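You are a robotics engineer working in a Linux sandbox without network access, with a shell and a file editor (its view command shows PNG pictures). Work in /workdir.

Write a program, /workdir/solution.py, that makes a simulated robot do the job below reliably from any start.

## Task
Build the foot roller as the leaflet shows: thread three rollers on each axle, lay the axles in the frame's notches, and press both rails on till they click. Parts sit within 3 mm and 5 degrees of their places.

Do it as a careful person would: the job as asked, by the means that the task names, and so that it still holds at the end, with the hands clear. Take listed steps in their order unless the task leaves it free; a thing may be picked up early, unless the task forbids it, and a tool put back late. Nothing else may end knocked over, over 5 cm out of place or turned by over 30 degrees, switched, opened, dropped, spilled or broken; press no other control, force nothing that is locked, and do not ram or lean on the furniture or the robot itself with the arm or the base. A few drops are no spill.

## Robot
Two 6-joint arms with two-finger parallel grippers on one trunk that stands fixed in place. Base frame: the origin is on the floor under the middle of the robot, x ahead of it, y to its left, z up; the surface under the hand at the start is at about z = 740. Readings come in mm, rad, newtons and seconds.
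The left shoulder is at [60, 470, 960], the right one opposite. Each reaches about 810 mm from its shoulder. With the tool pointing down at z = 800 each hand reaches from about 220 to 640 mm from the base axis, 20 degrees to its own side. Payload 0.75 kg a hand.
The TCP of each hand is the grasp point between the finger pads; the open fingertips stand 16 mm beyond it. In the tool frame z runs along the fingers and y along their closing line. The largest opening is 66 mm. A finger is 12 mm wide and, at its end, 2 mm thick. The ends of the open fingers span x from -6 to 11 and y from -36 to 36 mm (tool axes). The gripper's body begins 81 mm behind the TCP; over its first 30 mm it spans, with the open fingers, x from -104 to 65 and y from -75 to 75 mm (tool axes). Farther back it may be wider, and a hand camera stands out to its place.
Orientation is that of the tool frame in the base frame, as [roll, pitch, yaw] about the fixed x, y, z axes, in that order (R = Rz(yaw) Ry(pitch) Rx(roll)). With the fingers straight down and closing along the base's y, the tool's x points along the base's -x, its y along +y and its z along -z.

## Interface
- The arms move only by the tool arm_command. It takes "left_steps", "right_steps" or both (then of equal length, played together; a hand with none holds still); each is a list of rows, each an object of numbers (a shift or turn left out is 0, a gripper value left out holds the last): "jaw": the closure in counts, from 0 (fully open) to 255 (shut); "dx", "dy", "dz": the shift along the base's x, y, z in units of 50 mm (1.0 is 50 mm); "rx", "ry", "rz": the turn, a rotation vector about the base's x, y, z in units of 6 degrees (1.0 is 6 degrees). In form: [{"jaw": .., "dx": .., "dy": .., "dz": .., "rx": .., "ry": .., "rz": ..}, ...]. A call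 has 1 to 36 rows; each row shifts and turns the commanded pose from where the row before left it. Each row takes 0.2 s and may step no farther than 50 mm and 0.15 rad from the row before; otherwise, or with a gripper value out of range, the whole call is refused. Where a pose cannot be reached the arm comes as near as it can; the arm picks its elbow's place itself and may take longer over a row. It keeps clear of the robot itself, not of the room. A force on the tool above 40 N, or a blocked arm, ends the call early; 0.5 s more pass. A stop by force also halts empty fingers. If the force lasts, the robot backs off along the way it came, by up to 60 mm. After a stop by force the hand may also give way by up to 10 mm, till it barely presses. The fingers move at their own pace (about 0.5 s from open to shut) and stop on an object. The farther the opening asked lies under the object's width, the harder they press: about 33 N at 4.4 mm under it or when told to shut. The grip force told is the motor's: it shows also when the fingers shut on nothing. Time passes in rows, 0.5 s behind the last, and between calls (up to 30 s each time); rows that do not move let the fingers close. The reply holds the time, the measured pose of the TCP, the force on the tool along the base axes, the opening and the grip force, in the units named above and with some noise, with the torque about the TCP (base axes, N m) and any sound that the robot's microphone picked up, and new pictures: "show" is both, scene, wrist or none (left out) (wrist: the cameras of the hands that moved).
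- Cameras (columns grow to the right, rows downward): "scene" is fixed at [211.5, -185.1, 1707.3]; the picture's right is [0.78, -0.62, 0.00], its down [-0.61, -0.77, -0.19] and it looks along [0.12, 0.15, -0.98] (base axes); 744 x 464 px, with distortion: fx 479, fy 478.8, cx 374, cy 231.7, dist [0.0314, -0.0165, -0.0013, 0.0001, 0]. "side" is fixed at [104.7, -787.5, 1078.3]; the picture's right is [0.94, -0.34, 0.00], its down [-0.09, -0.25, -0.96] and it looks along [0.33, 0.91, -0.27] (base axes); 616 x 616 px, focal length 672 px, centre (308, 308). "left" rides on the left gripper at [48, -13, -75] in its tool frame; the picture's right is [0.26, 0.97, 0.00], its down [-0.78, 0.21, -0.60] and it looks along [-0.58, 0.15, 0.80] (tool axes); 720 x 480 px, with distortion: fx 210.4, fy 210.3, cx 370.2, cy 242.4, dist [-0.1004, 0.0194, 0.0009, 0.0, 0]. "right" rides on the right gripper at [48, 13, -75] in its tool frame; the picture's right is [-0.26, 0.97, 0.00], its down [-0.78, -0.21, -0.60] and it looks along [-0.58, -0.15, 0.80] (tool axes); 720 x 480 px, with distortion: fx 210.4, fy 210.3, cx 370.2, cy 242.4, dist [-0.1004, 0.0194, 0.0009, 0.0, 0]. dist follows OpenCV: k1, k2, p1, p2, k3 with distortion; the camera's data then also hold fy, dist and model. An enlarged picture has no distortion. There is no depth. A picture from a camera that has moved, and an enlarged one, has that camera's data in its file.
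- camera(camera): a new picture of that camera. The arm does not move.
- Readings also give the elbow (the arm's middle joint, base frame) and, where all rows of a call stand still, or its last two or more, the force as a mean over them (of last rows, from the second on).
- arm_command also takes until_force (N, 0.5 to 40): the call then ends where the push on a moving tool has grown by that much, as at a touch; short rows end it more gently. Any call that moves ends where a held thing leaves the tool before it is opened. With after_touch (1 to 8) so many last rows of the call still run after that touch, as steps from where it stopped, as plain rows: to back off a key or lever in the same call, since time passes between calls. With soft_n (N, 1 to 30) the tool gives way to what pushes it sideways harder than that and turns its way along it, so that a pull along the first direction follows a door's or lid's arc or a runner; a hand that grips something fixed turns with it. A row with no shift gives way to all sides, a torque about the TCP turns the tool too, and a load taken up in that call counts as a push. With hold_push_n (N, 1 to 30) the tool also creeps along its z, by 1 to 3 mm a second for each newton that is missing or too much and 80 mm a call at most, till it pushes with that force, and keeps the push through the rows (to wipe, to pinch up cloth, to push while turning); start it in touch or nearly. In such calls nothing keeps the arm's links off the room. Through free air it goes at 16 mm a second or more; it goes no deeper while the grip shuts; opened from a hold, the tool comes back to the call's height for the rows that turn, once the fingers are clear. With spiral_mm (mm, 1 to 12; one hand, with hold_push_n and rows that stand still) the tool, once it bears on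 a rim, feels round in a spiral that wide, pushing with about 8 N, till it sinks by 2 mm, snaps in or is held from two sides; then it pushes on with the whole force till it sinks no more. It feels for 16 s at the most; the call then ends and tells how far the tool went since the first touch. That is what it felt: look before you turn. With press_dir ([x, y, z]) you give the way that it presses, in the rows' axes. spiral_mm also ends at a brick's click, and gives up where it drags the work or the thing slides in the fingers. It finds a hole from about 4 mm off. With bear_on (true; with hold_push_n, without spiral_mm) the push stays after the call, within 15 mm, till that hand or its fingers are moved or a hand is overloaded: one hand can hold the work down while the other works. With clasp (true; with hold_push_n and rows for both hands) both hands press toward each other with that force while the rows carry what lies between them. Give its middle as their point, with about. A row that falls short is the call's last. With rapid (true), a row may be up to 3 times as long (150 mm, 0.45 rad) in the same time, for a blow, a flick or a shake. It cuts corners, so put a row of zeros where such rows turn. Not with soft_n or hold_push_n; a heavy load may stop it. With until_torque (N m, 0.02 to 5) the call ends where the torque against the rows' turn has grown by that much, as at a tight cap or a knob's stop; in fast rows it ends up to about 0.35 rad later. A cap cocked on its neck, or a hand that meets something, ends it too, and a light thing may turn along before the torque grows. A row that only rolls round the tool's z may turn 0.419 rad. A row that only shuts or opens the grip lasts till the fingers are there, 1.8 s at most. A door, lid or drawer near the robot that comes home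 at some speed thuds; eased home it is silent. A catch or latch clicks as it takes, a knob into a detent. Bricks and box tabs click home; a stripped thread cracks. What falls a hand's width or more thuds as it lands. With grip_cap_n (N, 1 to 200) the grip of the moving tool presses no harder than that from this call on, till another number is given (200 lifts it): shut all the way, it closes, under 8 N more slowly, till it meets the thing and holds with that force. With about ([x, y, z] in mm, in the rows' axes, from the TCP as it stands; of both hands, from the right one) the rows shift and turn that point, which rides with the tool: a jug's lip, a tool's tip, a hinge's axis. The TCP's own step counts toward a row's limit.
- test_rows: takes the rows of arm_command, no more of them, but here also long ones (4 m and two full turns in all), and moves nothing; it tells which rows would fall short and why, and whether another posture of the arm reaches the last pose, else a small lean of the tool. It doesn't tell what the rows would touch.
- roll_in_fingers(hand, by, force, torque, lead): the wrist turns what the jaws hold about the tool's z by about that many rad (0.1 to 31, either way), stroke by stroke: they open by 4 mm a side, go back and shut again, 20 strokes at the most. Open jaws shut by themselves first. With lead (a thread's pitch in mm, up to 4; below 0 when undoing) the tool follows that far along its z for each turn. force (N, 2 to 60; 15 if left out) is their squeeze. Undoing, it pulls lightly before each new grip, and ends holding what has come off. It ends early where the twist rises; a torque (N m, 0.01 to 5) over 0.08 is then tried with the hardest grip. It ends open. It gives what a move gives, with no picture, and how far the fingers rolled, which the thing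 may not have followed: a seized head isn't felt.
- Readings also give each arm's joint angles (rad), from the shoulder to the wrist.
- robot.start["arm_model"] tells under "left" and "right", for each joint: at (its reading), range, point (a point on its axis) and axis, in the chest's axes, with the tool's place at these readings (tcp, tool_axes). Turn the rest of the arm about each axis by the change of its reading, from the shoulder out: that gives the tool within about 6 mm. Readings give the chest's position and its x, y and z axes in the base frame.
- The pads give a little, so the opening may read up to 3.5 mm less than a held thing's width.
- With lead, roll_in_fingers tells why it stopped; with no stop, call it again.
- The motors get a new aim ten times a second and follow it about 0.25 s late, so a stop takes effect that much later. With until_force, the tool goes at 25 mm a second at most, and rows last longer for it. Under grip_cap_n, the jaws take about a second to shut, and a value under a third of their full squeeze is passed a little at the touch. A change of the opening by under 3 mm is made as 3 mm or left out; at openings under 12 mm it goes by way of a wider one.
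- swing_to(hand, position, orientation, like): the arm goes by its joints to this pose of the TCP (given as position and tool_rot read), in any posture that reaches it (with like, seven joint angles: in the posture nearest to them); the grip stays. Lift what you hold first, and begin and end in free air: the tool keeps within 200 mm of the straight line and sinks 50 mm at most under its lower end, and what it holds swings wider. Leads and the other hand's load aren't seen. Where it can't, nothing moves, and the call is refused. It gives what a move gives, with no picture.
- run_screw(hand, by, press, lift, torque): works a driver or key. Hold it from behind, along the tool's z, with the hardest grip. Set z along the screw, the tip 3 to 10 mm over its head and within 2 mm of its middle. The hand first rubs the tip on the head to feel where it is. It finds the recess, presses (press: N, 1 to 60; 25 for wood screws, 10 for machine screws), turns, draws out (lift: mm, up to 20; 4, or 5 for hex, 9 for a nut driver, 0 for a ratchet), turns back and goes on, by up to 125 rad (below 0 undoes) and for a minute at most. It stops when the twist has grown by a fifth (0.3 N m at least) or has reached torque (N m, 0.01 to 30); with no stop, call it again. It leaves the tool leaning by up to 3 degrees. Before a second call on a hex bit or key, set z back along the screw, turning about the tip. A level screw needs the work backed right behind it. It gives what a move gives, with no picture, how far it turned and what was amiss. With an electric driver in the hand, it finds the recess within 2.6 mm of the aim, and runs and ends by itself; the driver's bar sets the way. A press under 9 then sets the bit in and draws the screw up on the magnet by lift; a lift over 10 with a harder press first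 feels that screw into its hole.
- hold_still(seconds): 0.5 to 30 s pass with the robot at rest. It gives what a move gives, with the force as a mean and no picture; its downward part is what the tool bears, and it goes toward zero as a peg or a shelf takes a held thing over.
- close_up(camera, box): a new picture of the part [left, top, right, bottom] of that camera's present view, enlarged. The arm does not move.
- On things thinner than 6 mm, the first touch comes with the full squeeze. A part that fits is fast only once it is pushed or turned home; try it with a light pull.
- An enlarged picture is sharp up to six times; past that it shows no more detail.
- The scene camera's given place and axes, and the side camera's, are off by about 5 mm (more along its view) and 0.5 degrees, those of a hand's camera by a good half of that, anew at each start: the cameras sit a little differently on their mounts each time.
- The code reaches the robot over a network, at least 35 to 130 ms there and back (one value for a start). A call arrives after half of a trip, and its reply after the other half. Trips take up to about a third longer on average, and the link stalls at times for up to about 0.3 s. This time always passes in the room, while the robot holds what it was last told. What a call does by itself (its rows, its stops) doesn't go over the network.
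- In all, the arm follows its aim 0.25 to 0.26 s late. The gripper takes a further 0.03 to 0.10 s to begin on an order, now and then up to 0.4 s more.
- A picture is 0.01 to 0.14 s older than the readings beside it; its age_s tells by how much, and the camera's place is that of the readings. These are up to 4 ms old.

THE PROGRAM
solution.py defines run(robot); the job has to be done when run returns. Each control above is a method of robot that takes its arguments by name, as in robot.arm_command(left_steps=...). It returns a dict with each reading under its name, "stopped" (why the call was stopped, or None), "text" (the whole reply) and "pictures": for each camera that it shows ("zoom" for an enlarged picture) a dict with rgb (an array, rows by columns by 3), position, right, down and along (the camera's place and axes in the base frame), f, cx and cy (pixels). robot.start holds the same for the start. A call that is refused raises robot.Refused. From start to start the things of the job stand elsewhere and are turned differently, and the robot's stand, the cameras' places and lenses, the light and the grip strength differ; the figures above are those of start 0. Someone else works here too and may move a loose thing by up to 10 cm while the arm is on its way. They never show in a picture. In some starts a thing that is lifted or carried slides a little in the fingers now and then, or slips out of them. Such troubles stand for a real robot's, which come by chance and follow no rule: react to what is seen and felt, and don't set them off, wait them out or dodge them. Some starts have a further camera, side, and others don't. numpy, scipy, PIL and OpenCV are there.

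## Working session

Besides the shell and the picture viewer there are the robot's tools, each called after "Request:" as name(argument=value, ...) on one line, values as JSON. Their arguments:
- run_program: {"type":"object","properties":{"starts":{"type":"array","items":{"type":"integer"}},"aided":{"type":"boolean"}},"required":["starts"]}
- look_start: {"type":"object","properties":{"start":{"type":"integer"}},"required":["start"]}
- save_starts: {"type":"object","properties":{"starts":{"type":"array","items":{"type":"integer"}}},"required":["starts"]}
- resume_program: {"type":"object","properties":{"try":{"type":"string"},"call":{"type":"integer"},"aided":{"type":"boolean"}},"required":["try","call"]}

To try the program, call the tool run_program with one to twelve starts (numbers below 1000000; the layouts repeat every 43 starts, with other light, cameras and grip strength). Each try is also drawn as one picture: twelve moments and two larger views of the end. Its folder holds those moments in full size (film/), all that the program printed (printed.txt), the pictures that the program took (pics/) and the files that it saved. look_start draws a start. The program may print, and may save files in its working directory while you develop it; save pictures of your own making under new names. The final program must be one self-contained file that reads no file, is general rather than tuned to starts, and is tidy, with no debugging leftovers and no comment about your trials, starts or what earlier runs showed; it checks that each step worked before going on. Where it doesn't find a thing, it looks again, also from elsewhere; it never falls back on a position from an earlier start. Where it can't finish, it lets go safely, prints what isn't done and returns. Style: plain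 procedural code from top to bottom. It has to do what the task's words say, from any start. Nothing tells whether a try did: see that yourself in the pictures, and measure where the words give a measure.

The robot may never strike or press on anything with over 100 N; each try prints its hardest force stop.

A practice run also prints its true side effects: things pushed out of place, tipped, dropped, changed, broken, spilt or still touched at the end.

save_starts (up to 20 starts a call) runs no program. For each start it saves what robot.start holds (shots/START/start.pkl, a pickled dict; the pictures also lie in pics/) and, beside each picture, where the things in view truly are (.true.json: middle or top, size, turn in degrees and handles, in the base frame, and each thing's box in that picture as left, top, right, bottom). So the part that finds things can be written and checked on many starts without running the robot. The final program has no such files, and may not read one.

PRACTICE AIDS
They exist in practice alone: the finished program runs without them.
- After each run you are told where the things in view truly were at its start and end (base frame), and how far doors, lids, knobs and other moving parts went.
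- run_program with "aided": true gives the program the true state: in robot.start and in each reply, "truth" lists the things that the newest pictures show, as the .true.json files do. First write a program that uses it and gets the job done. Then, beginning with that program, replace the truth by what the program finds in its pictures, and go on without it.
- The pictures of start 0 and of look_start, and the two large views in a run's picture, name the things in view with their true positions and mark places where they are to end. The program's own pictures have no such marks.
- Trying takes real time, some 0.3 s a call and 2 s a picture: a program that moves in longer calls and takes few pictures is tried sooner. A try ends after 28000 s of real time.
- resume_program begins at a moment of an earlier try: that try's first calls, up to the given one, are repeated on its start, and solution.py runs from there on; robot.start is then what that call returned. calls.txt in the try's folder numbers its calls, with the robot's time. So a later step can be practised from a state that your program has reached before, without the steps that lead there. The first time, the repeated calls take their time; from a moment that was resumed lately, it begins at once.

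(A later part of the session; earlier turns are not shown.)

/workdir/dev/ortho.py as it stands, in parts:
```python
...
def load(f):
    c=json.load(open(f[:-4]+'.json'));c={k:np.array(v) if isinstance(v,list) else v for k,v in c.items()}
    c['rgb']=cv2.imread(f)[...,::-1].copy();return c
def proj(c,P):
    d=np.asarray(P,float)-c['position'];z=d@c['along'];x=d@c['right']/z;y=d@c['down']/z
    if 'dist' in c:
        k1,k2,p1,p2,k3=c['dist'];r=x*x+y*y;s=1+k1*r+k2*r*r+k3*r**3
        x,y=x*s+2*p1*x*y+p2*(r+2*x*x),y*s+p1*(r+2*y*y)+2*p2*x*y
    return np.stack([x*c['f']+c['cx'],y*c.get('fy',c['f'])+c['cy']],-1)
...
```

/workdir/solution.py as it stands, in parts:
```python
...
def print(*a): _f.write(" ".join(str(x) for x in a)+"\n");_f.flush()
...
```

View /tmp/m.png

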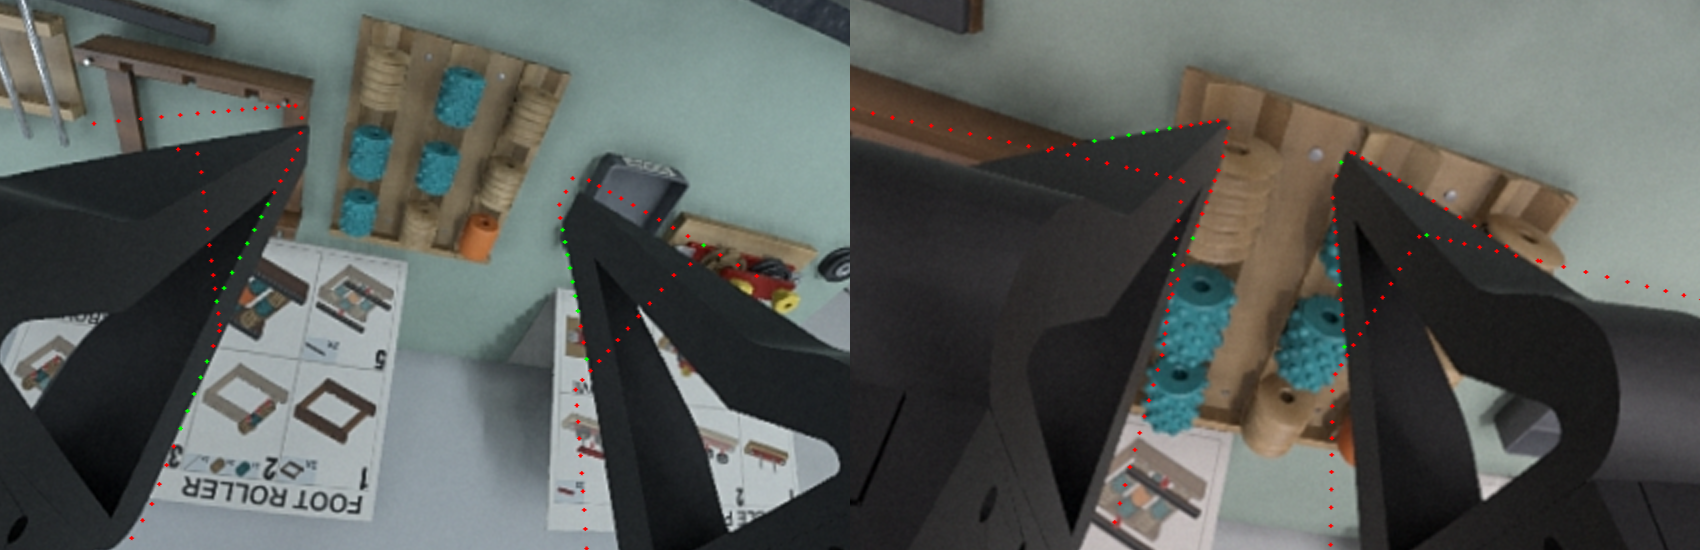

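```bash
cd /workdir; ls -la . dev runs; wc -l dev/*.py solution.py; cat dev/base0.py; cat dev/kin.py
```

```text
.:
total 48
drwxr-xr-x  8 agent agent 4096 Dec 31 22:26 .
drwxr-xr-x 22 root  root  4096 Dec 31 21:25 ..
drwxr-xr-x  2 agent agent 4096 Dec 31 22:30 dev
-rw-r--r--  1 agent agent  654 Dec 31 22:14 mont.py
drwxr-xr-x  2 agent agent 4096 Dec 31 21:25 pics
drwxr-xr-x  9 agent agent 4096 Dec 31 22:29 runs
drwxr-xr-x 48 agent agent 4096 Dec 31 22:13 shots
-rw-r--r--  1 agent agent 4358 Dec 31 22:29 solution.py
drwxr-xr-x  2 agent agent 4096 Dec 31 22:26 src
drwxr-xr-x  3 agent agent 4096 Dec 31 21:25 start0
-rw-r--r--  1 agent agent 1282 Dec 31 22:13 tab.py

dev:
total 64
drwxr-xr-x 2 agent agent 4096 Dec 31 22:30 .
drwxr-xr-x 8 agent agent 4096 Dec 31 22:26 ..
-rw-r--r-- 1 agent agent  600 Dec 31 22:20 an1.py
-rw-r--r-- 1 agent agent 1177 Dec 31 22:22 an2.py
-rw-r--r-- 1 agent agent  743 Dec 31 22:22 an3.py
-rw-r--r-- 1 agent agent 2522 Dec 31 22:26 an4.py
-rw-r--r-- 1 agent agent 1781 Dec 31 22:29 an5.py
-rw-r--r-- 1 agent agent 2390 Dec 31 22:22 base0.py
-rw-r--r-- 1 agent agent 3895 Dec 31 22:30 calfinger.py
-rw-r--r-- 1 agent agent 5059 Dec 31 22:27 calshape.py
-rw-r--r-- 1 agent agent 1244 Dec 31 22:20 kin.py
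-rw-r--r-- 1 agent agent 1414 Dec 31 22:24 ortho.py
-rw-r--r-- 1 agent agent 8794 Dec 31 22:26 vis0.py

runs:
total 36
drwxr-xr-x 9 agent agent 4096 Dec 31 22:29 .
drwxr-xr-x 8 agent agent 4096 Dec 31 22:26 ..
drwxr-xr-x 4 agent agent 4096 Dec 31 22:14 004_start2
drwxr-xr-x 4 agent agent 4096 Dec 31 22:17 005_start2
drwxr-xr-x 4 agent agent 4096 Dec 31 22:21 006_start1
drwxr-xr-x 4 agent agent 4096 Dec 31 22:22 006_start3
drwxr-xr-x 4 agent agent 4096 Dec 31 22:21 006_start7
drwxr-xr-x 4 agent agent 4096 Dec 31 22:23 007_start1
drwxr-xr-x 4 agent agent 4096 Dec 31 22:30 008_start0
   12 dev/an1.py
   21 dev/an2.py
   14 dev/an3.py
   44 dev/an4.py
   33 dev/an5.py
   48 dev/base0.py
   50 dev/calfinger.py
   72 dev/calshape.py
   28 dev/kin.py
   24 dev/ortho.py
  132 dev/vis0.py
   90 solution.py
  568 total
import numpy as np, pickle
from scipy.spatial.transform import Rotation as Rot
np.set_printoptions(precision=2,suppress=True,linewidth=160)
DOWN=np.array([[-1.,0,0],[0,1,0],[0,0,-1]])
LOG=[]
_f=open("out.txt","w")
def print(*a): _f.write(" ".join(str(x) for x in a)+"\n");_f.flush()
class S: pass
def rv(v): return Rot.from_rotvec(np.radians(v)).as_matrix()
def pose(h,r=None):
    r=r or S.r
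    return np.array(r[h+'_position']),Rot.from_euler('xyz',r[h+'_tool_rot']).as_matrix()
def init(robot):
    S.robot=robot;S.r=robot.start;S.cmd={h:pose(h) for h in('left','right')};S.n=0
def note(r,tag=''):
    S.n+=1
    LOG.append((S.n,tag,{k:v for k,v in r.items() if k!='pictures'},{c:{k:v for k,v in p.items() if k!='rgb'} for c,p in r.get('pictures',{}).items()},{h:(S.cmd[h][0].copy(),S.cmd[h][1].copy()) for h in S.cmd}))
    pickle.dump(LOG,open('log.pkl','wb'))
def rows(h,p,R,n=None,step=30,jaw=None):
    p0,R0=S.cmd[h]; d=np.array(p)-p0; w=Rot.from_matrix(R@R0.T).as_rotvec()
    n=n or int(max(1,np.ceil(np.linalg.norm(d)/step),np.ceil(np.linalg.norm(w)/0.12)))
    w=np.degrees(w)/6/n; d=d/50/n
    row=dict(dx=d[0],dy=d[1],dz=d[2],rx=w[0],ry=w[1],rz=w[2])
    row={k:float(v) for k,v in row.items()}
    if jaw is not None: row['jaw']=jaw
    return [row]*n
def move(h,p,R=None,jaw=None,n=None,step=30,still=0,**k):
    R=S.cmd[h][1] if R is None else R
    r=S.robot.arm_command(**{h+'_steps':rows(h,p,R,n,step,jaw)+[{}]*still},**k)
    S.cmd[h]=(np.array(p,float),R);S.r=r;note(r,'move')
    q,Q=pose(h)
    print(S.n,h,'t',r['time'],'cmd',np.array(p,float),'err',q-p,np.degrees(Rot.from_matrix(Q@R.T).as_rotvec()),'F',r[h+'_ft_force'],'gap',r[h+'_finger_gap'],r[h+'_gripper_force'],r['stopped'] or '')
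    return r
def proj(c,p):
    d=np.array(p,float)-c['position']
    return np.array([d@c['right'],d@c['down']])/(d@c['along'])*c['f']+[c['cx'],c['cy']]
def zoom(cam,p,half):
    c=S.robot.start['pictures'][cam]
    u=proj(c,p); r=half*c['f']/np.linalg.norm(np.array(p)-c['position'])
    H,W=c['rgb'].shape[:2]
    box=[max(0,int(u[0]-r)),max(0,int(u[1]-r)),min(W,int(u[0]+r)),min(H,int(u[1]+r))]
    return cu(cam,box)
def cu(cam,box):
    try:
        z=S.robot.close_up(camera=cam,box=box);note(z,'zoom '+cam);print(S.n,'zoom',cam,box);return z
    except Exception as e: print(e)
def cam(c):
    z=S.robot.camera(camera=c);note(z,'cam '+c);print(S.n,'cam',c);return z
import numpy as np
from scipy.spatial.transform import Rotation as Rot
J=[0,1,3,4,5,6]
def arm(start,h):
    m=start['arm_model'][h]; C=np.array(start['chest axes']).T; c=np.array(start['chest position'])
    ax=np.array(m['axis'])[J]; ax/=np.linalg.norm(ax,axis=1)[:,None]
    R=Rot.from_matrix(np.array(m['tool_axes']).T).as_matrix()
    return dict(at=np.array(m['at'])[J],pt=np.array(m['point'])[J]+[0,0,960],ax=ax,tcp=np.array(m['tcp'])+[0,0,960],R=R,rng=np.array(m['range'])[J])
def fk(a,q,jac=False):
    R=np.eye(3);t=np.zeros(3);axs=[];pts=[]
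    for i in range(6):
        axs.append(R@a['ax'][i]);pts.append(R@a['pt'][i]+t)
        Ri=Rot.from_rotvec(a['ax'][i]*(q[i]-a['at'][i])).as_matrix()
        t=t+R@(a['pt'][i]-Ri@a['pt'][i]);R=R@Ri
    p=R@a['tcp']+t
    if jac:
        axs=np.array(axs);pts=np.array(pts)
        return p,R@a['R'],np.vstack([np.cross(axs,p-pts).T,axs.T]),pts,axs
    return p,R@a['R']
def ik(a,p,R,q):
    q=np.array(q,float)
    for i in range(50):
        p0,R0,Jm,_,_=fk(a,q,True)
        e=np.r_[p-p0,200*Rot.from_matrix(R@R0.T).as_rotvec()];Jm[3:]*=200
        if np.linalg.norm(e)<1e-3:break
        d=np.linalg.solve(Jm.T@Jm+4*np.eye(6),Jm.T@e)
        q+=d*min(1,0.4/np.abs(d).max())
    return q
```

```bash
cd /workdir; cat dev/vis0.py; cat dev/an4.py; cat tab.py; cat mont.py
```

```text
import numpy as np, cv2
from scipy.spatial import ConvexHull
from scipy.spatial.transform import Rotation
TABLE=740.
COLOURS={'mat':(150,170,155),'wood':(150,120,85),'brown':(105,72,52),'teal':(35,115,125),'orange':(215,105,48),'black':(52,53,56),'steel':(135,136,140),'robot':(45,46,48)}
def features(rgb):
    g=np.log(np.asarray(rgb,np.float32)+12)
    return np.stack([g[...,0]-g[...,1],g[...,2]-g[...,1],0.25*g.mean(-1)],-1)
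KINDS=list(COLOURS);TINT=features(np.array([COLOURS[k] for k in KINDS]))
def solid(points,kind):
    hull=ConvexHull(np.array(points,float));pts=hull.points;eq=hull.equations
    edges=[(np.delete(s,k),i,j) for i,s in enumerate(hull.simplices) for k,j in enumerate(hull.neighbors[i]) if j>i and eq[i,:3]@eq[j,:3]<0.99999]
    return dict(kind=KINDS.index(kind),planes=np.unique(eq.round(6),axis=0),ends=np.array([pts[e[0]] for e in edges]),faces=np.array([[eq[e[1]],eq[e[2]]] for e in edges]),mid=pts.mean(0),radius=np.linalg.norm(pts-pts.mean(0),axis=1).max())
def box(xs,ys,zs,kind): return solid([(x,y,z) for x in xs for y in ys for z in zs],kind)
def turned(profile,kind,n=28):
    a=np.arange(n)*2*np.pi/n
    return solid([(x,r*np.cos(t),r*np.sin(t)) for x,r in profile for t in a],kind)
def pose(p=(0,0,0),rot=(0,0,0)):
    T=np.eye(4);T[:3,:3]=Rotation.from_rotvec(np.radians(rot)).as_matrix();T[:3,3]=p;return T
def twist(T): return np.r_[T[:3,3],np.degrees(Rotation.from_matrix(T[:3,:3]).as_rotvec())]
def inv(T): return np.linalg.inv(T)
def tr(T,P): return np.asarray(P)@T[:3,:3].T+T[:3,3]
def camT(c):
    T=np.eye(4);T[:3,:3]=Rotation.from_matrix(np.array([c['right'],c['down'],c['along']]).T).as_matrix();T[:3,3]=c['position'];return T
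def project(c,P):
    z=np.maximum(P[...,2],1e-3);x=P[...,0]/z;y=P[...,1]/z
    if c.get('dist') is not None:
        k1,k2,p1,p2,k3=c['dist'];r=x*x+y*y;s=1+k1*r+k2*r*r+k3*r**3
        x,y=x*s+2*p1*x*y+p2*(r+2*x*x),y*s+p1*(r+2*y*y)+2*p2*x*y
    return np.stack([x*c['f']+c['cx']-.5,y*c.get('fy',c['f'])+c['cy']-.5],-1)
def first_hit(eye,P,bodies):
    D=P-eye;best=np.full(len(P),np.inf);kind=np.zeros(len(P),int);U=D/np.linalg.norm(D,axis=1)[:,None]
    for T,shape in bodies:
        o=T[:3,:3].T@(eye-T[:3,3]);d=D@T[:3,:3];u=U@T[:3,:3]
        for s in shape:
            m=s['mid']-o;i=np.nonzero(m@m-(u@m)**2<s['radius']**2)[0]
            if not len(i):continue
            den=d[i]@s['planes'][:,:3].T;t=-(s['planes'][:,:3]@o+s['planes'][:,3])/np.where(np.abs(den)<1e-9,1e-9,den)
            t0=np.where(den<0,t,0).max(1);t1=np.where(den>=0,t,np.inf).min(1)
            h=(t0<t1)&(t0<best[i]);best[i[h]]=t0[h];kind[i[h]]=s['kind']
    return best,kind
def outline(c,C,T,shape,bodies,gap=7):
    eye=C[:3,3];o=T[:3,:3].T@(eye-T[:3,3]);Ps=[];Ns=[];Ks=[]
    for s in shape:
        side=s['faces']@np.r_[o,1]>0;m=side[:,0]!=side[:,1]
        if not m.any():continue
        a,b=s['ends'][m,0],s['ends'][m,1];n=np.cross(a-o,b-o);area=np.linalg.norm(n,axis=1);n/=area[:,None]+1e-9
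        n*=np.sign(n@(o-s['mid']))[:,None]
        L=np.r_[0,np.cumsum(np.arctan2(area,((a-o)*(b-o)).sum(1))*c['f']/gap)];t=np.arange(.5,L[-1]);i=np.searchsorted(L,t)-1
        w=((t-L[i])/(L[i+1]-L[i]))[:,None];Ps.append(a[i]*(1-w)+b[i]*w);Ns.append(n[i]);Ks.append(np.full(len(i),s['kind']))
    P=tr(T,np.vstack(Ps));N=np.vstack(Ns)@T[:3,:3].T;K=np.concatenate(Ks)
    Q=tr(inv(C),P);u=project(c,Q);H,W=c['rgb'].shape[:2]
    m=(Q[:,2]>10)&(np.hypot(Q[:,0],Q[:,1])<2.4*Q[:,2])&(u[:,0]>4)&(u[:,0]<W-5)&(u[:,1]>4)&(u[:,1]<H-5)
    P,N,K=P[m],N[m],K[m];d=np.linalg.norm(P-eye,axis=1)[:,None];off=N*d*2.5/c['f']
    t,k=first_hit(eye,np.vstack([P-off*.2,P+off]),bodies);n=len(P)
    m=(t[:n]>1-6/d[:,0])&(k[:n]==K)&(k[n:]!=K)&(k[n:]!=KINDS.index('robot'))&(t[n:]>1-3/d[:,0])
    return P[m],N[m],TINT[K[m]]-TINT[k[n:][m]]
def profiles(c,u,n,step,reach):
    if 'feat' not in c:c['feat']=cv2.GaussianBlur(features(c['rgb']),(0,0),.7)
    w=2 if reach<12 else 3
    s=np.arange(-reach-w,reach+w+1);t=np.array([-2,0,2]);tg=n[:,::-1]*[1,-1]
    X=(u[:,None,None]+s[:,None,None]*n[:,None,None]+t[:,None]*tg[:,None,None]).astype(np.float32).reshape(len(u),-1,2)
    F=cv2.remap(c['feat'],X[...,0],X[...,1],cv2.INTER_LINEAR,borderMode=cv2.BORDER_REPLICATE).reshape(len(u),len(s),3,3).mean(2)
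    D=sum(F[:,w-k:len(s)-w-k]-F[:,w+k:len(s)-w+k] for k in range(1,w+1))/w
    size=np.linalg.norm(step,axis=1)[:,None];along=(D*step[:,None]).sum(2)/size
    cos=along/(np.linalg.norm(D,axis=2)+1e-6)
    sc=np.clip(along/size,0,None)*np.clip((cos-.5)/.35,0,1)
    l,m,r=along[:,:-2],along[:,1:-1],along[:,2:]
    peak=(m>l)&(m>=r)&(sc[:,1:-1]>.2)
    at=s[w+1:-w-1]+np.clip(.5*(l-r)/np.minimum(l-2*m+r,-1e-6),-.5,.5)
    return at,np.where(peak,np.minimum(sc[:,1:-1],.7)/.7,0)
def world(t): return t['T'] if t.get('on') is None else world(t['on'])@t['T']
def chain(t): return [] if t is None else [t]+chain(t.get('on'))
def fit(views,things,free,reaches=(30,12,6,4),draw=None):
    """views: (picture, camera node, things to use); free: list of (node, sigma6)"""
    start=[n['T'].copy() for n,_ in free];sig=np.concatenate([s for _,s in free]).astype(float);x=np.zeros(len(sig))
    for reach in reaches:
        Js=[];As=[];Ws=[];info=[]
        bodies=[(world(t),t['shape']) for t in things]
        for c,cam,use in views:
            C=world(cam);Ci=inv(C)
            for t in use:
                P,N,step=outline(c,C,world(t),t['shape'],bodies)
                if len(P)<3:continue
                Q=tr(Ci,P);u=project(c,Q)
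                G=np.stack([(project(c,Q+.01*Ci[:3,k])-u)*100 for k in range(3)],-1)
                tg=np.einsum('nij,nj->ni',G,np.cross(N,P-C[:3,3]));n=tg[:,::-1]*[1,-1];n/=np.linalg.norm(n,axis=1)[:,None]
                g=np.einsum('ni,nij->nj',n,G);sg=np.sign((g*N).sum(1))[:,None];n*=sg;g*=sg
                Jm=np.zeros((len(P),len(x)))
                for k,(node,_) in enumerate(free):
                    s=any(node is e for e in chain(t))-any(node is e for e in chain(cam))
                    if s:
                        F=world(node);Jm[:,6*k:6*k+6]=s*np.hstack([g@F[:3,:3],np.radians(np.cross(P-F[:3,3],g)@F[:3,:3])])
                at,w=profiles(c,u,n,step,reach);Js.append(Jm*sig);As.append(at);Ws.append(w);info.append((c,t,u,n))
        if not Js:return None
        Jm,A,W=np.vstack(Js),np.vstack(As),np.vstack(Ws);dx=np.zeros(len(x))
        for width in np.geomspace(reach*.6,max(.8,reach/10),14):
            r=A-(Jm@dx)[:,None];p=W*np.exp(-.5*(r/width)**2);tot=p.sum(1)
            e=(p*r).sum(1)/(tot+1e-9);w=tot/(tot+.15)/(6*width**2)
            Hs=(Jm.T*w)@Jm+np.eye(len(x));dx+=np.linalg.solve(Hs,Jm.T@(w*e)-x-dx)
        x+=dx
        for k,(node,_) in enumerate(free):
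            d=(x*sig)[6*k:6*k+6];node['T']=start[k]@pose(d[:3],d[3:])
    r=A-(Jm@dx)[:,None];p=W*np.exp(-.5*(r/1.2)**2);hit=p.max(1)>.3;e=r[np.arange(len(r)),p.argmax(1)]
    out=[];i=0
    for c,t,u,n in info:
        out.append(dict(c=c,t=t,u=u+n*(Jm@dx)[i:i+len(u),None],n=n,hit=hit[i:i+len(u)],e=e[i:i+len(u)]));i+=len(u)
    return dict(parts=out,share=hit.mean(),count=hit.sum(),rms=np.sqrt((e[hit]**2).mean()) if hit.any() else 9,sd=np.sqrt(np.diag(np.linalg.inv(Hs)))*sig)
def drawfit(res,c,s=2):
    im=cv2.resize(c['rgb'][...,::-1],None,fx=s,fy=s,interpolation=cv2.INTER_CUBIC)
    for p in res['parts']:
        if p['c'] is c:
            for u,h in zip(p['u'],p['hit']):cv2.circle(im,tuple(int(v) for v in ((u+.5)*s-.5)*16),24,(0,255,0) if h else (0,0,255),-1,cv2.LINE_AA,4)
    return im
def frame_shape(foot=3,top=44,bar=15,b0=72,b1=96,ch=4):
    S=[]
    for s in(1,-1):
        S.append(solid([(x,s*y,z) for x in(-100,100) for y,z in((71,foot),(87,foot),(87,top),(71+ch,top),(71,top-ch))],'brown'))
        S.append(box((s*b0,s*b1),(-71,71),(foot,bar),'brown'))
    return S
def rack_shape(x0=-118,x1=122,hw=98,t=6,stop=21,r0=5,r1=19,rh=18):
    S=[box((x0,x1),(-hw,hw),(0,t),'wood'),box((x1-10,x1),(-hw,hw),(t,stop),'wood')]
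    for y in(-70,0,70):
        for s in(1,-1): S.append(solid([(x,y+s*a,z) for x in(x0,x1-10) for a,z in((r0,t),(r1,t),(r1,rh))],'wood'))
    return S
def stand_shape(hx=48,hy=55,t=6,top=22):
    return [box((-hx,hx),(-hy,hy),(0,t),'wood')]+[box((s*(hx-12),s*hx),(-hy,hy),(t,top),'wood') for s in(1,-1)]
AXLE=[turned([(-80,2.3),(-77.5,4),(77.5,4),(80,2.3)],'steel',20)]
RAIL=[box((-100,100),(-8,8),(0,9),'brown'),box((-99,99),(-7.5,7.5),(9,14),'black')]
ROLL={'knobbly':[turned([(-23,16.5),(-21,18.3),(21,18.3),(23,16.5)],'teal')],'smooth':[turned([(-23,16),(-21,18),(-10,19.6),(0,20),(10,19.6),(21,18),(23,16)],'orange')],'ribbed':[turned([(-23,18),(23,18)],'wood')]}
def finger(s):
    return [solid([(x,s*y,z) for x,y,z in [(-4,0,17),(7,0,17),(-4,3,17),(7,3,17),(-36,0,-50),(26,0,-50),(-36,32,-50),(26,32,-50)]],'robot'),box((-36,26),(0,s*32),(-85,-40),'robot')]
import sys,pickle,glob,time;sys.path.insert(0,'dev')
from vis0 import *
from ortho import load
np.set_printoptions(precision=2,suppress=True,linewidth=170)
def scene_from_truth(T):
    th=[];get=lambda n:[t for t in T if t['name']==n]
    f=get('roller frame')[0];th.append(dict(name='frame',shape=frame_shape(),T=pose(f['centre'][:2]+[TABLE],(0,0,f['yaw']))))
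    sm=get('smooth roller')[0]['centre'];o=np.array([sm[0]-508,sm[1]-225,0])
    th.append(dict(name='rack',shape=rack_shape(),T=pose(o+[430,155,TABLE])))
    th.append(dict(name='stand',shape=stand_shape(),T=pose(o+[420,-270,TABLE])))
    for t in T:
        if t['name'].endswith(' roller'):th.append(dict(name=t['name'],shape=ROLL[t['name'].split()[0]],T=pose(t['centre'])))
        if t['name']=='roller axle':th.append(dict(name='axle',shape=AXLE,T=pose(t['centre'])))
        if t['name']=='keeper rail':th.append(dict(name='rail',shape=RAIL,T=pose(t['centre'][:2]+[TABLE],(0,0,t['yaw']))))
    return th
def readT(r,h):
    T=np.eye(4);T[:3,:3]=Rotation.from_euler('xyz',r[h+'_tool_rot']).as_matrix();T[:3,3]=r[h+'_position'];return T
def views(run):
    L=pickle.load(open(run+'/log.pkl','rb'));files={}
    for f in sorted(glob.glob(run+'/pics/*.png')):
        if '/000_' not in f:files.setdefault(f.split('_')[-1][:-4],[]).append(f)
    for n,tag,r,pics,cmd in L:
        for k in pics: yield n,tag,k,r,files[k].pop(0)
if __name__=='__main__':
  out={}
  for s in (1,3,7):
    run=f'runs/006_start{s}';T={}
    for f in glob.glob(f'shots/{s}/pics/*.true.json'):
        import json
        for t in json.load(open(f))['things']:T[(t['name'],tuple(t['centre']))]=t
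    th=scene_from_truth(list(T.values()));last={}
    for n,tag,h,r,f in views(run):
        if h not in('left','right'):continue
        c=load(f);R=readT(r,h);hand=dict(T=R@last.get(h,np.eye(4)));cam=dict(on=hand,T=inv(R)@camT(c))
        fing=[dict(on=hand,shape=finger(k),T=pose((0,k*33,0))) for k in(1,-1)]
        t0=time.time()
        res=fit([(c,cam,[t for t in th if t['name']!='axle'])],th+fing,[(hand,[10]*3+[3]*3)],(40,30,20,12,6,4))
        E=inv(R)@hand['T']
        if res['share']>.6:last[h]=E
        w=twist(E);
        if s==1:print(n,h,R[:3,3],'err world',R[:3,:3]@w[:3],R[:3,:3]@w[3:],'share %.2f n %d rms %.2f t %.1f'%(res['share'],res['count'],res['rms'],time.time()-t0))
        out.setdefault((s,h),[]).append((n,r,hand['T'],res['share'],res['sd']))
        cv2.imwrite(f'/tmp/fit_{s}_{n}_{h}.png',drawfit(res,c))
  pickle.dump(out,open('/tmp/errs.pkl','wb'))
import json,glob,pickle,sys
import numpy as np
for s in range(46):
    th={}
    for f in glob.glob(f'shots/{s}/pics/*.true.json'):
        for t in json.load(open(f))['things']:
            th[(t['name'],tuple(t['centre']))]=t
    if not th: continue
    st=pickle.load(open(f'shots/{s}/start.pkl','rb'))
    sm=[t['centre'] for t in th.values() if t['name']=='smooth roller']
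    sm=sm[0] if sm else None
    rs=sorted([(t['centre'][1],t['centre'][0],t['name'][0]) for t in th.values() if t['name'].endswith('roller')])
    fr=[(t['centre'][:2],t['yaw']) for t in th.values() if t['name']=='roller frame']
    ra=[(t['centre'][:2],t['yaw']) for t in th.values() if t['name']=='keeper rail']
    ax=[t['centre'][:2] for t in th.values() if t['name']=='roller axle']
    lf=[t['centre'][:2] for t in th.values() if t['name']=='leaflet']
    oth=set(t['name'] for t in th.values())-{'keeper rail','roller frame','roller axle','leaflet','smooth roller','knobbly roller','ribbed roller','scrap tray'}
    f=lambda x:str(x).replace('.0','').replace(' ','')
    print(s,f(sm),''.join(r[2] for r in rs),'F',f(fr),'R',f(ra),'A',f(sorted(ax)[-1]),'L',f(lf),oth or '', 'side' in st['pictures'], f(np.round(st['pictures']['scene']['position']).tolist()), round(st['pictures']['scene']['f']))
import sys
from PIL import Image, ImageDraw
def mont(files,cols,out='/tmp/m.png',scale=1.0):
    ims=[Image.open(f).convert('RGB') for f in files]
    if scale!=1: ims=[im.resize((int(im.width*scale),int(im.height*scale)),Image.LANCZOS) for im in ims]
    W=max(i.width for i in ims);H=max(i.height for i in ims)
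    rows=(len(ims)+cols-1)//cols
    m=Image.new('RGB',(W*cols,H*rows))
    for i,im in enumerate(ims):
        ImageDraw.Draw(im).text((3,3),files[i].split('/')[-1],fill=(255,255,0))
        m.paste(im,((i%cols)*W,(i//cols)*H))
    m.save(out)
if __name__=='__main__':
    mont(sys.argv[4:],int(sys.argv[2]),sys.argv[1],float(sys.argv[3]))
```

View /workdir/start0/pics/000_scene.png

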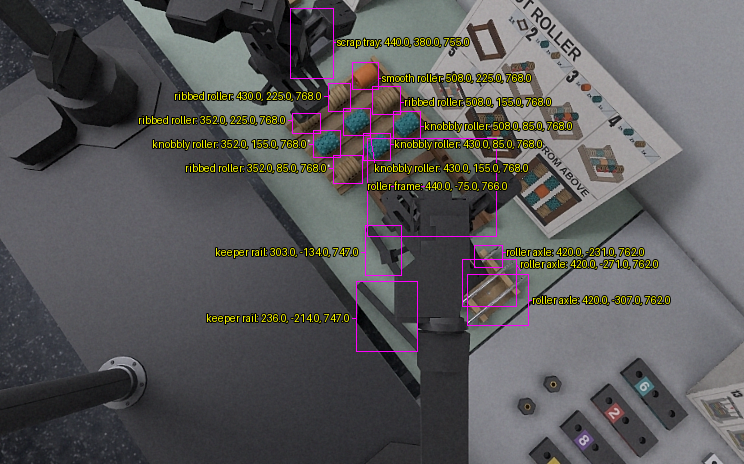

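```bash
cd /workdir; cat dev/ortho.py; cat solution.py | sed -n 49,90p; python3 - <<'E'
import json
for s in (0,5):
  for t in json.load(open(f'shots/{s}/pics/000_scene.true.json'))['things']:
    if t['name'] in('leaflet','roller frame','keeper rail','roller axle'):print(t)
print(json.load(open(f'shots/0/pics/000_scene.true.json')).keys())
E
```

```text
import sys,json,numpy as np,cv2
def load(f):
    c=json.load(open(f[:-4]+'.json'));c={k:np.array(v) if isinstance(v,list) else v for k,v in c.items()}
    c['rgb']=cv2.imread(f)[...,::-1].copy();return c
def proj(c,P):
    d=np.asarray(P,float)-c['position'];z=d@c['along'];x=d@c['right']/z;y=d@c['down']/z
    if 'dist' in c:
        k1,k2,p1,p2,k3=c['dist'];r=x*x+y*y;s=1+k1*r+k2*r*r+k3*r**3
        x,y=x*s+2*p1*x*y+p2*(r+2*x*x),y*s+p1*(r+2*y*y)+2*p2*x*y
    return np.stack([x*c['f']+c['cx'],y*c.get('fy',c['f'])+c['cy']],-1)
def ortho(c,ctr,z,hx,hy,s=6,grid=10):
    ys=ctr[1]+hy-np.arange(int(2*hy*s))/s;xs=ctr[0]+hx-np.arange(int(2*hx*s))/s
    X,Y=np.meshgrid(xs,ys,indexing='ij');u=proj(c,np.stack([X,Y,X*0+z],-1)).astype(np.float32)-0.5
    im=cv2.remap(c['rgb'],u[...,0],u[...,1],cv2.INTER_CUBIC)[...,::-1].copy()
    im=cv2.convertScaleAbs(im,alpha=1.5)
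    for v in range(-int(hy//grid)*grid,int(hy),grid):
        px=int((hy-v)*s);cv2.line(im,(px,0),(px,12),(0,255,255));cv2.putText(im,str(v),(px-10,24),0,.35,(0,255,255))
        for w in range(-int(hx//grid)*grid,int(hx),grid): cv2.circle(im,(px,int((hx-w)*s)),1,(0,255,255),-1)
    for w in range(-int(hx//grid)*grid,int(hx),grid):
        cv2.putText(im,str(w),(0,int((hx-w)*s)+4),0,.35,(0,255,255))
    return im
if __name__=='__main__':
    a=[float(x) for x in sys.argv[3:]]
    cv2.imwrite(sys.argv[2],ortho(load(sys.argv[1]),a[:2],*a[2:]))
import numpy as np
from scipy.spatial.transform import Rotation as Rot
J=[0,1,3,4,5,6]
def arm(start,h):
    m=start['arm_model'][h]; C=np.array(start['chest axes']).T; c=np.array(start['chest position'])
    ax=np.array(m['axis'])[J]; ax/=np.linalg.norm(ax,axis=1)[:,None]
    R=Rot.from_matrix(np.array(m['tool_axes']).T).as_matrix()
    return dict(at=np.array(m['at'])[J],pt=np.array(m['point'])[J]+[0,0,960],ax=ax,tcp=np.array(m['tcp'])+[0,0,960],R=R,rng=np.array(m['range'])[J])
def fk(a,q,jac=False):
    R=np.eye(3);t=np.zeros(3);axs=[];pts=[]
    for i in range(6):
        axs.append(R@a['ax'][i]);pts.append(R@a['pt'][i]+t)
        Ri=Rot.from_rotvec(a['ax'][i]*(q[i]-a['at'][i])).as_matrix()
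        t=t+R@(a['pt'][i]-Ri@a['pt'][i]);R=R@Ri
    p=R@a['tcp']+t
    if jac:
        axs=np.array(axs);pts=np.array(pts)
        return p,R@a['R'],np.vstack([np.cross(axs,p-pts).T,axs.T]),pts,axs
    return p,R@a['R']
def ik(a,p,R,q):
    q=np.array(q,float)
    for i in range(50):
        p0,R0,Jm,_,_=fk(a,q,True)
        e=np.r_[p-p0,200*Rot.from_matrix(R@R0.T).as_rotvec()];Jm[3:]*=200
        if np.linalg.norm(e)<1e-3:break
        d=np.linalg.solve(Jm.T@Jm+4*np.eye(6),Jm.T@e)
        q+=d*min(1,0.4/np.abs(d).max())
    return q
def run(robot):
    init(robot)
    move('left',[300,100,850],DOWN);move('right',[300,-100,850],DOWN)
    for j in (0,50,100,150,200,225,255):
        r=robot.arm_command(left_steps=[{'jaw':j},{},{}],right_steps=[{'jaw':j},{},{}],show='wrist');S.r=r;note(r,'move')
        print(j,r['left_finger_gap'],r['right_finger_gap'],r['left_gripper_force'])
    move('right',[300,-300,950],DOWN)
    cam('left');cu('left',[280,140,460,260])
    c=robot.start['pictures']['side'];yaw=np.degrees(np.arctan2(*(np.array([300,100])-c['position'][:2])[::-1]))
    print(yaw,c['position'])
    for d in (0,90):
        a=(yaw+d+90)%180-90
        move('left',[300,100,1000],rv([0,0,a])@DOWN,jaw=100)
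        zoom('side',[300,100,1060],110)
{'name': 'roller frame', 'centre': [440.0, -75.0, 766.0], 'size': [200.0, 174.0, 52.0], 'yaw': -93.0, 'tilt': 0, 'foot_top_z': [740.0, 792.0], 'box': [367, 138, 496, 236]}
{'name': 'roller axle', 'centre': [420.0, -231.0, 762.0], 'size': [8.0, 8.0, 160.0], 'yaw': -90.0, 'tilt': 90, 'foot_top_z': [757.0, 767.0], 'box': [474, 245, 502, 267]}
{'name': 'roller axle', 'centre': [420.0, -271.0, 762.0], 'size': [8.0, 8.0, 160.0], 'yaw': -90.0, 'tilt': 90, 'foot_top_z': [757.0, 767.0], 'box': [462, 259, 516, 306]}
{'name': 'roller axle', 'centre': [420.0, -307.0, 762.0], 'size': [8.0, 8.0, 160.0], 'yaw': -90.0, 'tilt': 90, 'foot_top_z': [757.0, 767.0], 'box': [467, 274, 528, 325]}
{'name': 'keeper rail', 'centre': [236.0, -214.0, 747.0], 'size': [200.0, 16.0, 14.0], 'yaw': -84.0, 'tilt': 0, 'foot_top_z': [740.0, 754.0], 'box': [356, 281, 417, 351]}
{'name': 'keeper rail', 'centre': [303.0, -134.0, 747.0], 'size': [200.0, 16.0, 14.0], 'yaw': 85.0, 'tilt': 0, 'foot_top_z': [740.0, 754.0], 'box': [365, 225, 401, 275]}
{'name': 'roller frame', 'centre': [503.0, 19.0, 766.0], 'size': [200.0, 174.0, 52.0], 'yaw': -89.0, 'tilt': 0, 'foot_top_z': [740.0, 792.0], 'box': [351, 154, 521, 319]}
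{'name': 'roller axle', 'centre': [470.0, -131.0, 762.0], 'size': [8.0, 8.0, 160.0], 'yaw': -90.0, 'tilt': 90, 'foot_top_z': [757.0, 767.0], 'box': [465, 274, 530, 355]}
{'name': 'roller axle', 'centre': [470.0, -170.0, 762.0], 'size': [8.0, 8.0, 160.0], 'yaw': -90.0, 'tilt': 90, 'foot_top_z': [757.0, 767.0], 'box': [485, 289, 551, 371]}
{'name': 'roller axle', 'centre': [470.0, -207.0, 762.0], 'size': [8.0, 8.0, 160.0], 'yaw': -90.0, 'tilt': 90, 'foot_top_z': [757.0, 767.0], 'box': [505, 305, 569, 388]}
{'name': 'keeper rail', 'centre': [335.0, -26.0, 747.0], 'size': [200.0, 16.0, 14.0], 'yaw': 95.0, 'tilt': 0, 'foot_top_z': [740.0, 754.0]}
{'name': 'keeper rail', 'centre': [384.0, 47.0, 747.0], 'size': [200.0, 16.0, 14.0], 'yaw': 87.0, 'tilt': 0, 'foot_top_z': [740.0, 754.0], 'box': [325, 238, 404, 306]}
dict_keys(['time_s', 'things'])
```

```bash
cd /workdir; cat > dev/leaf.py <<'E'
import sys,json,glob;sys.path.insert(0,'dev')
from ortho import *
tiles=[]
for s in range(43):
    T=[t for f in glob.glob(f'shots/{s}/pics/*.true.json') for t in json.load(open(f))['things']]
    sm=[t['centre'] for t in T if t['name']=='smooth roller'][0];o=np.array([sm[0]-508,sm[1]-225,0])
    c=load(f'shots/{s}/pics/000_scene.png')
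    v,u=np.meshgrid(np.linspace(1.05,-.05,150),np.linspace(260,-260,220),indexing='ij')
    P=np.stack([590+155*v,u,740+265*v],-1)+o
    q=proj(c,P).astype(np.float32)
    im=cv2.remap(c['rgb'],q[...,0],q[...,1],cv2.INTER_CUBIC)[...,::-1].copy()
    cv2.putText(im,str(s),(2,12),0,.45,(0,255,255));tiles.append(im)
while len(tiles)%7:tiles.append(tiles[0]*0)
cv2.imwrite('/tmp/leaf.png',np.vstack([np.hstack(tiles[i:i+7]) for i in range(0,len(tiles),7)]))
E
python3 dev/leaf.py
```

```text
(no output)
```

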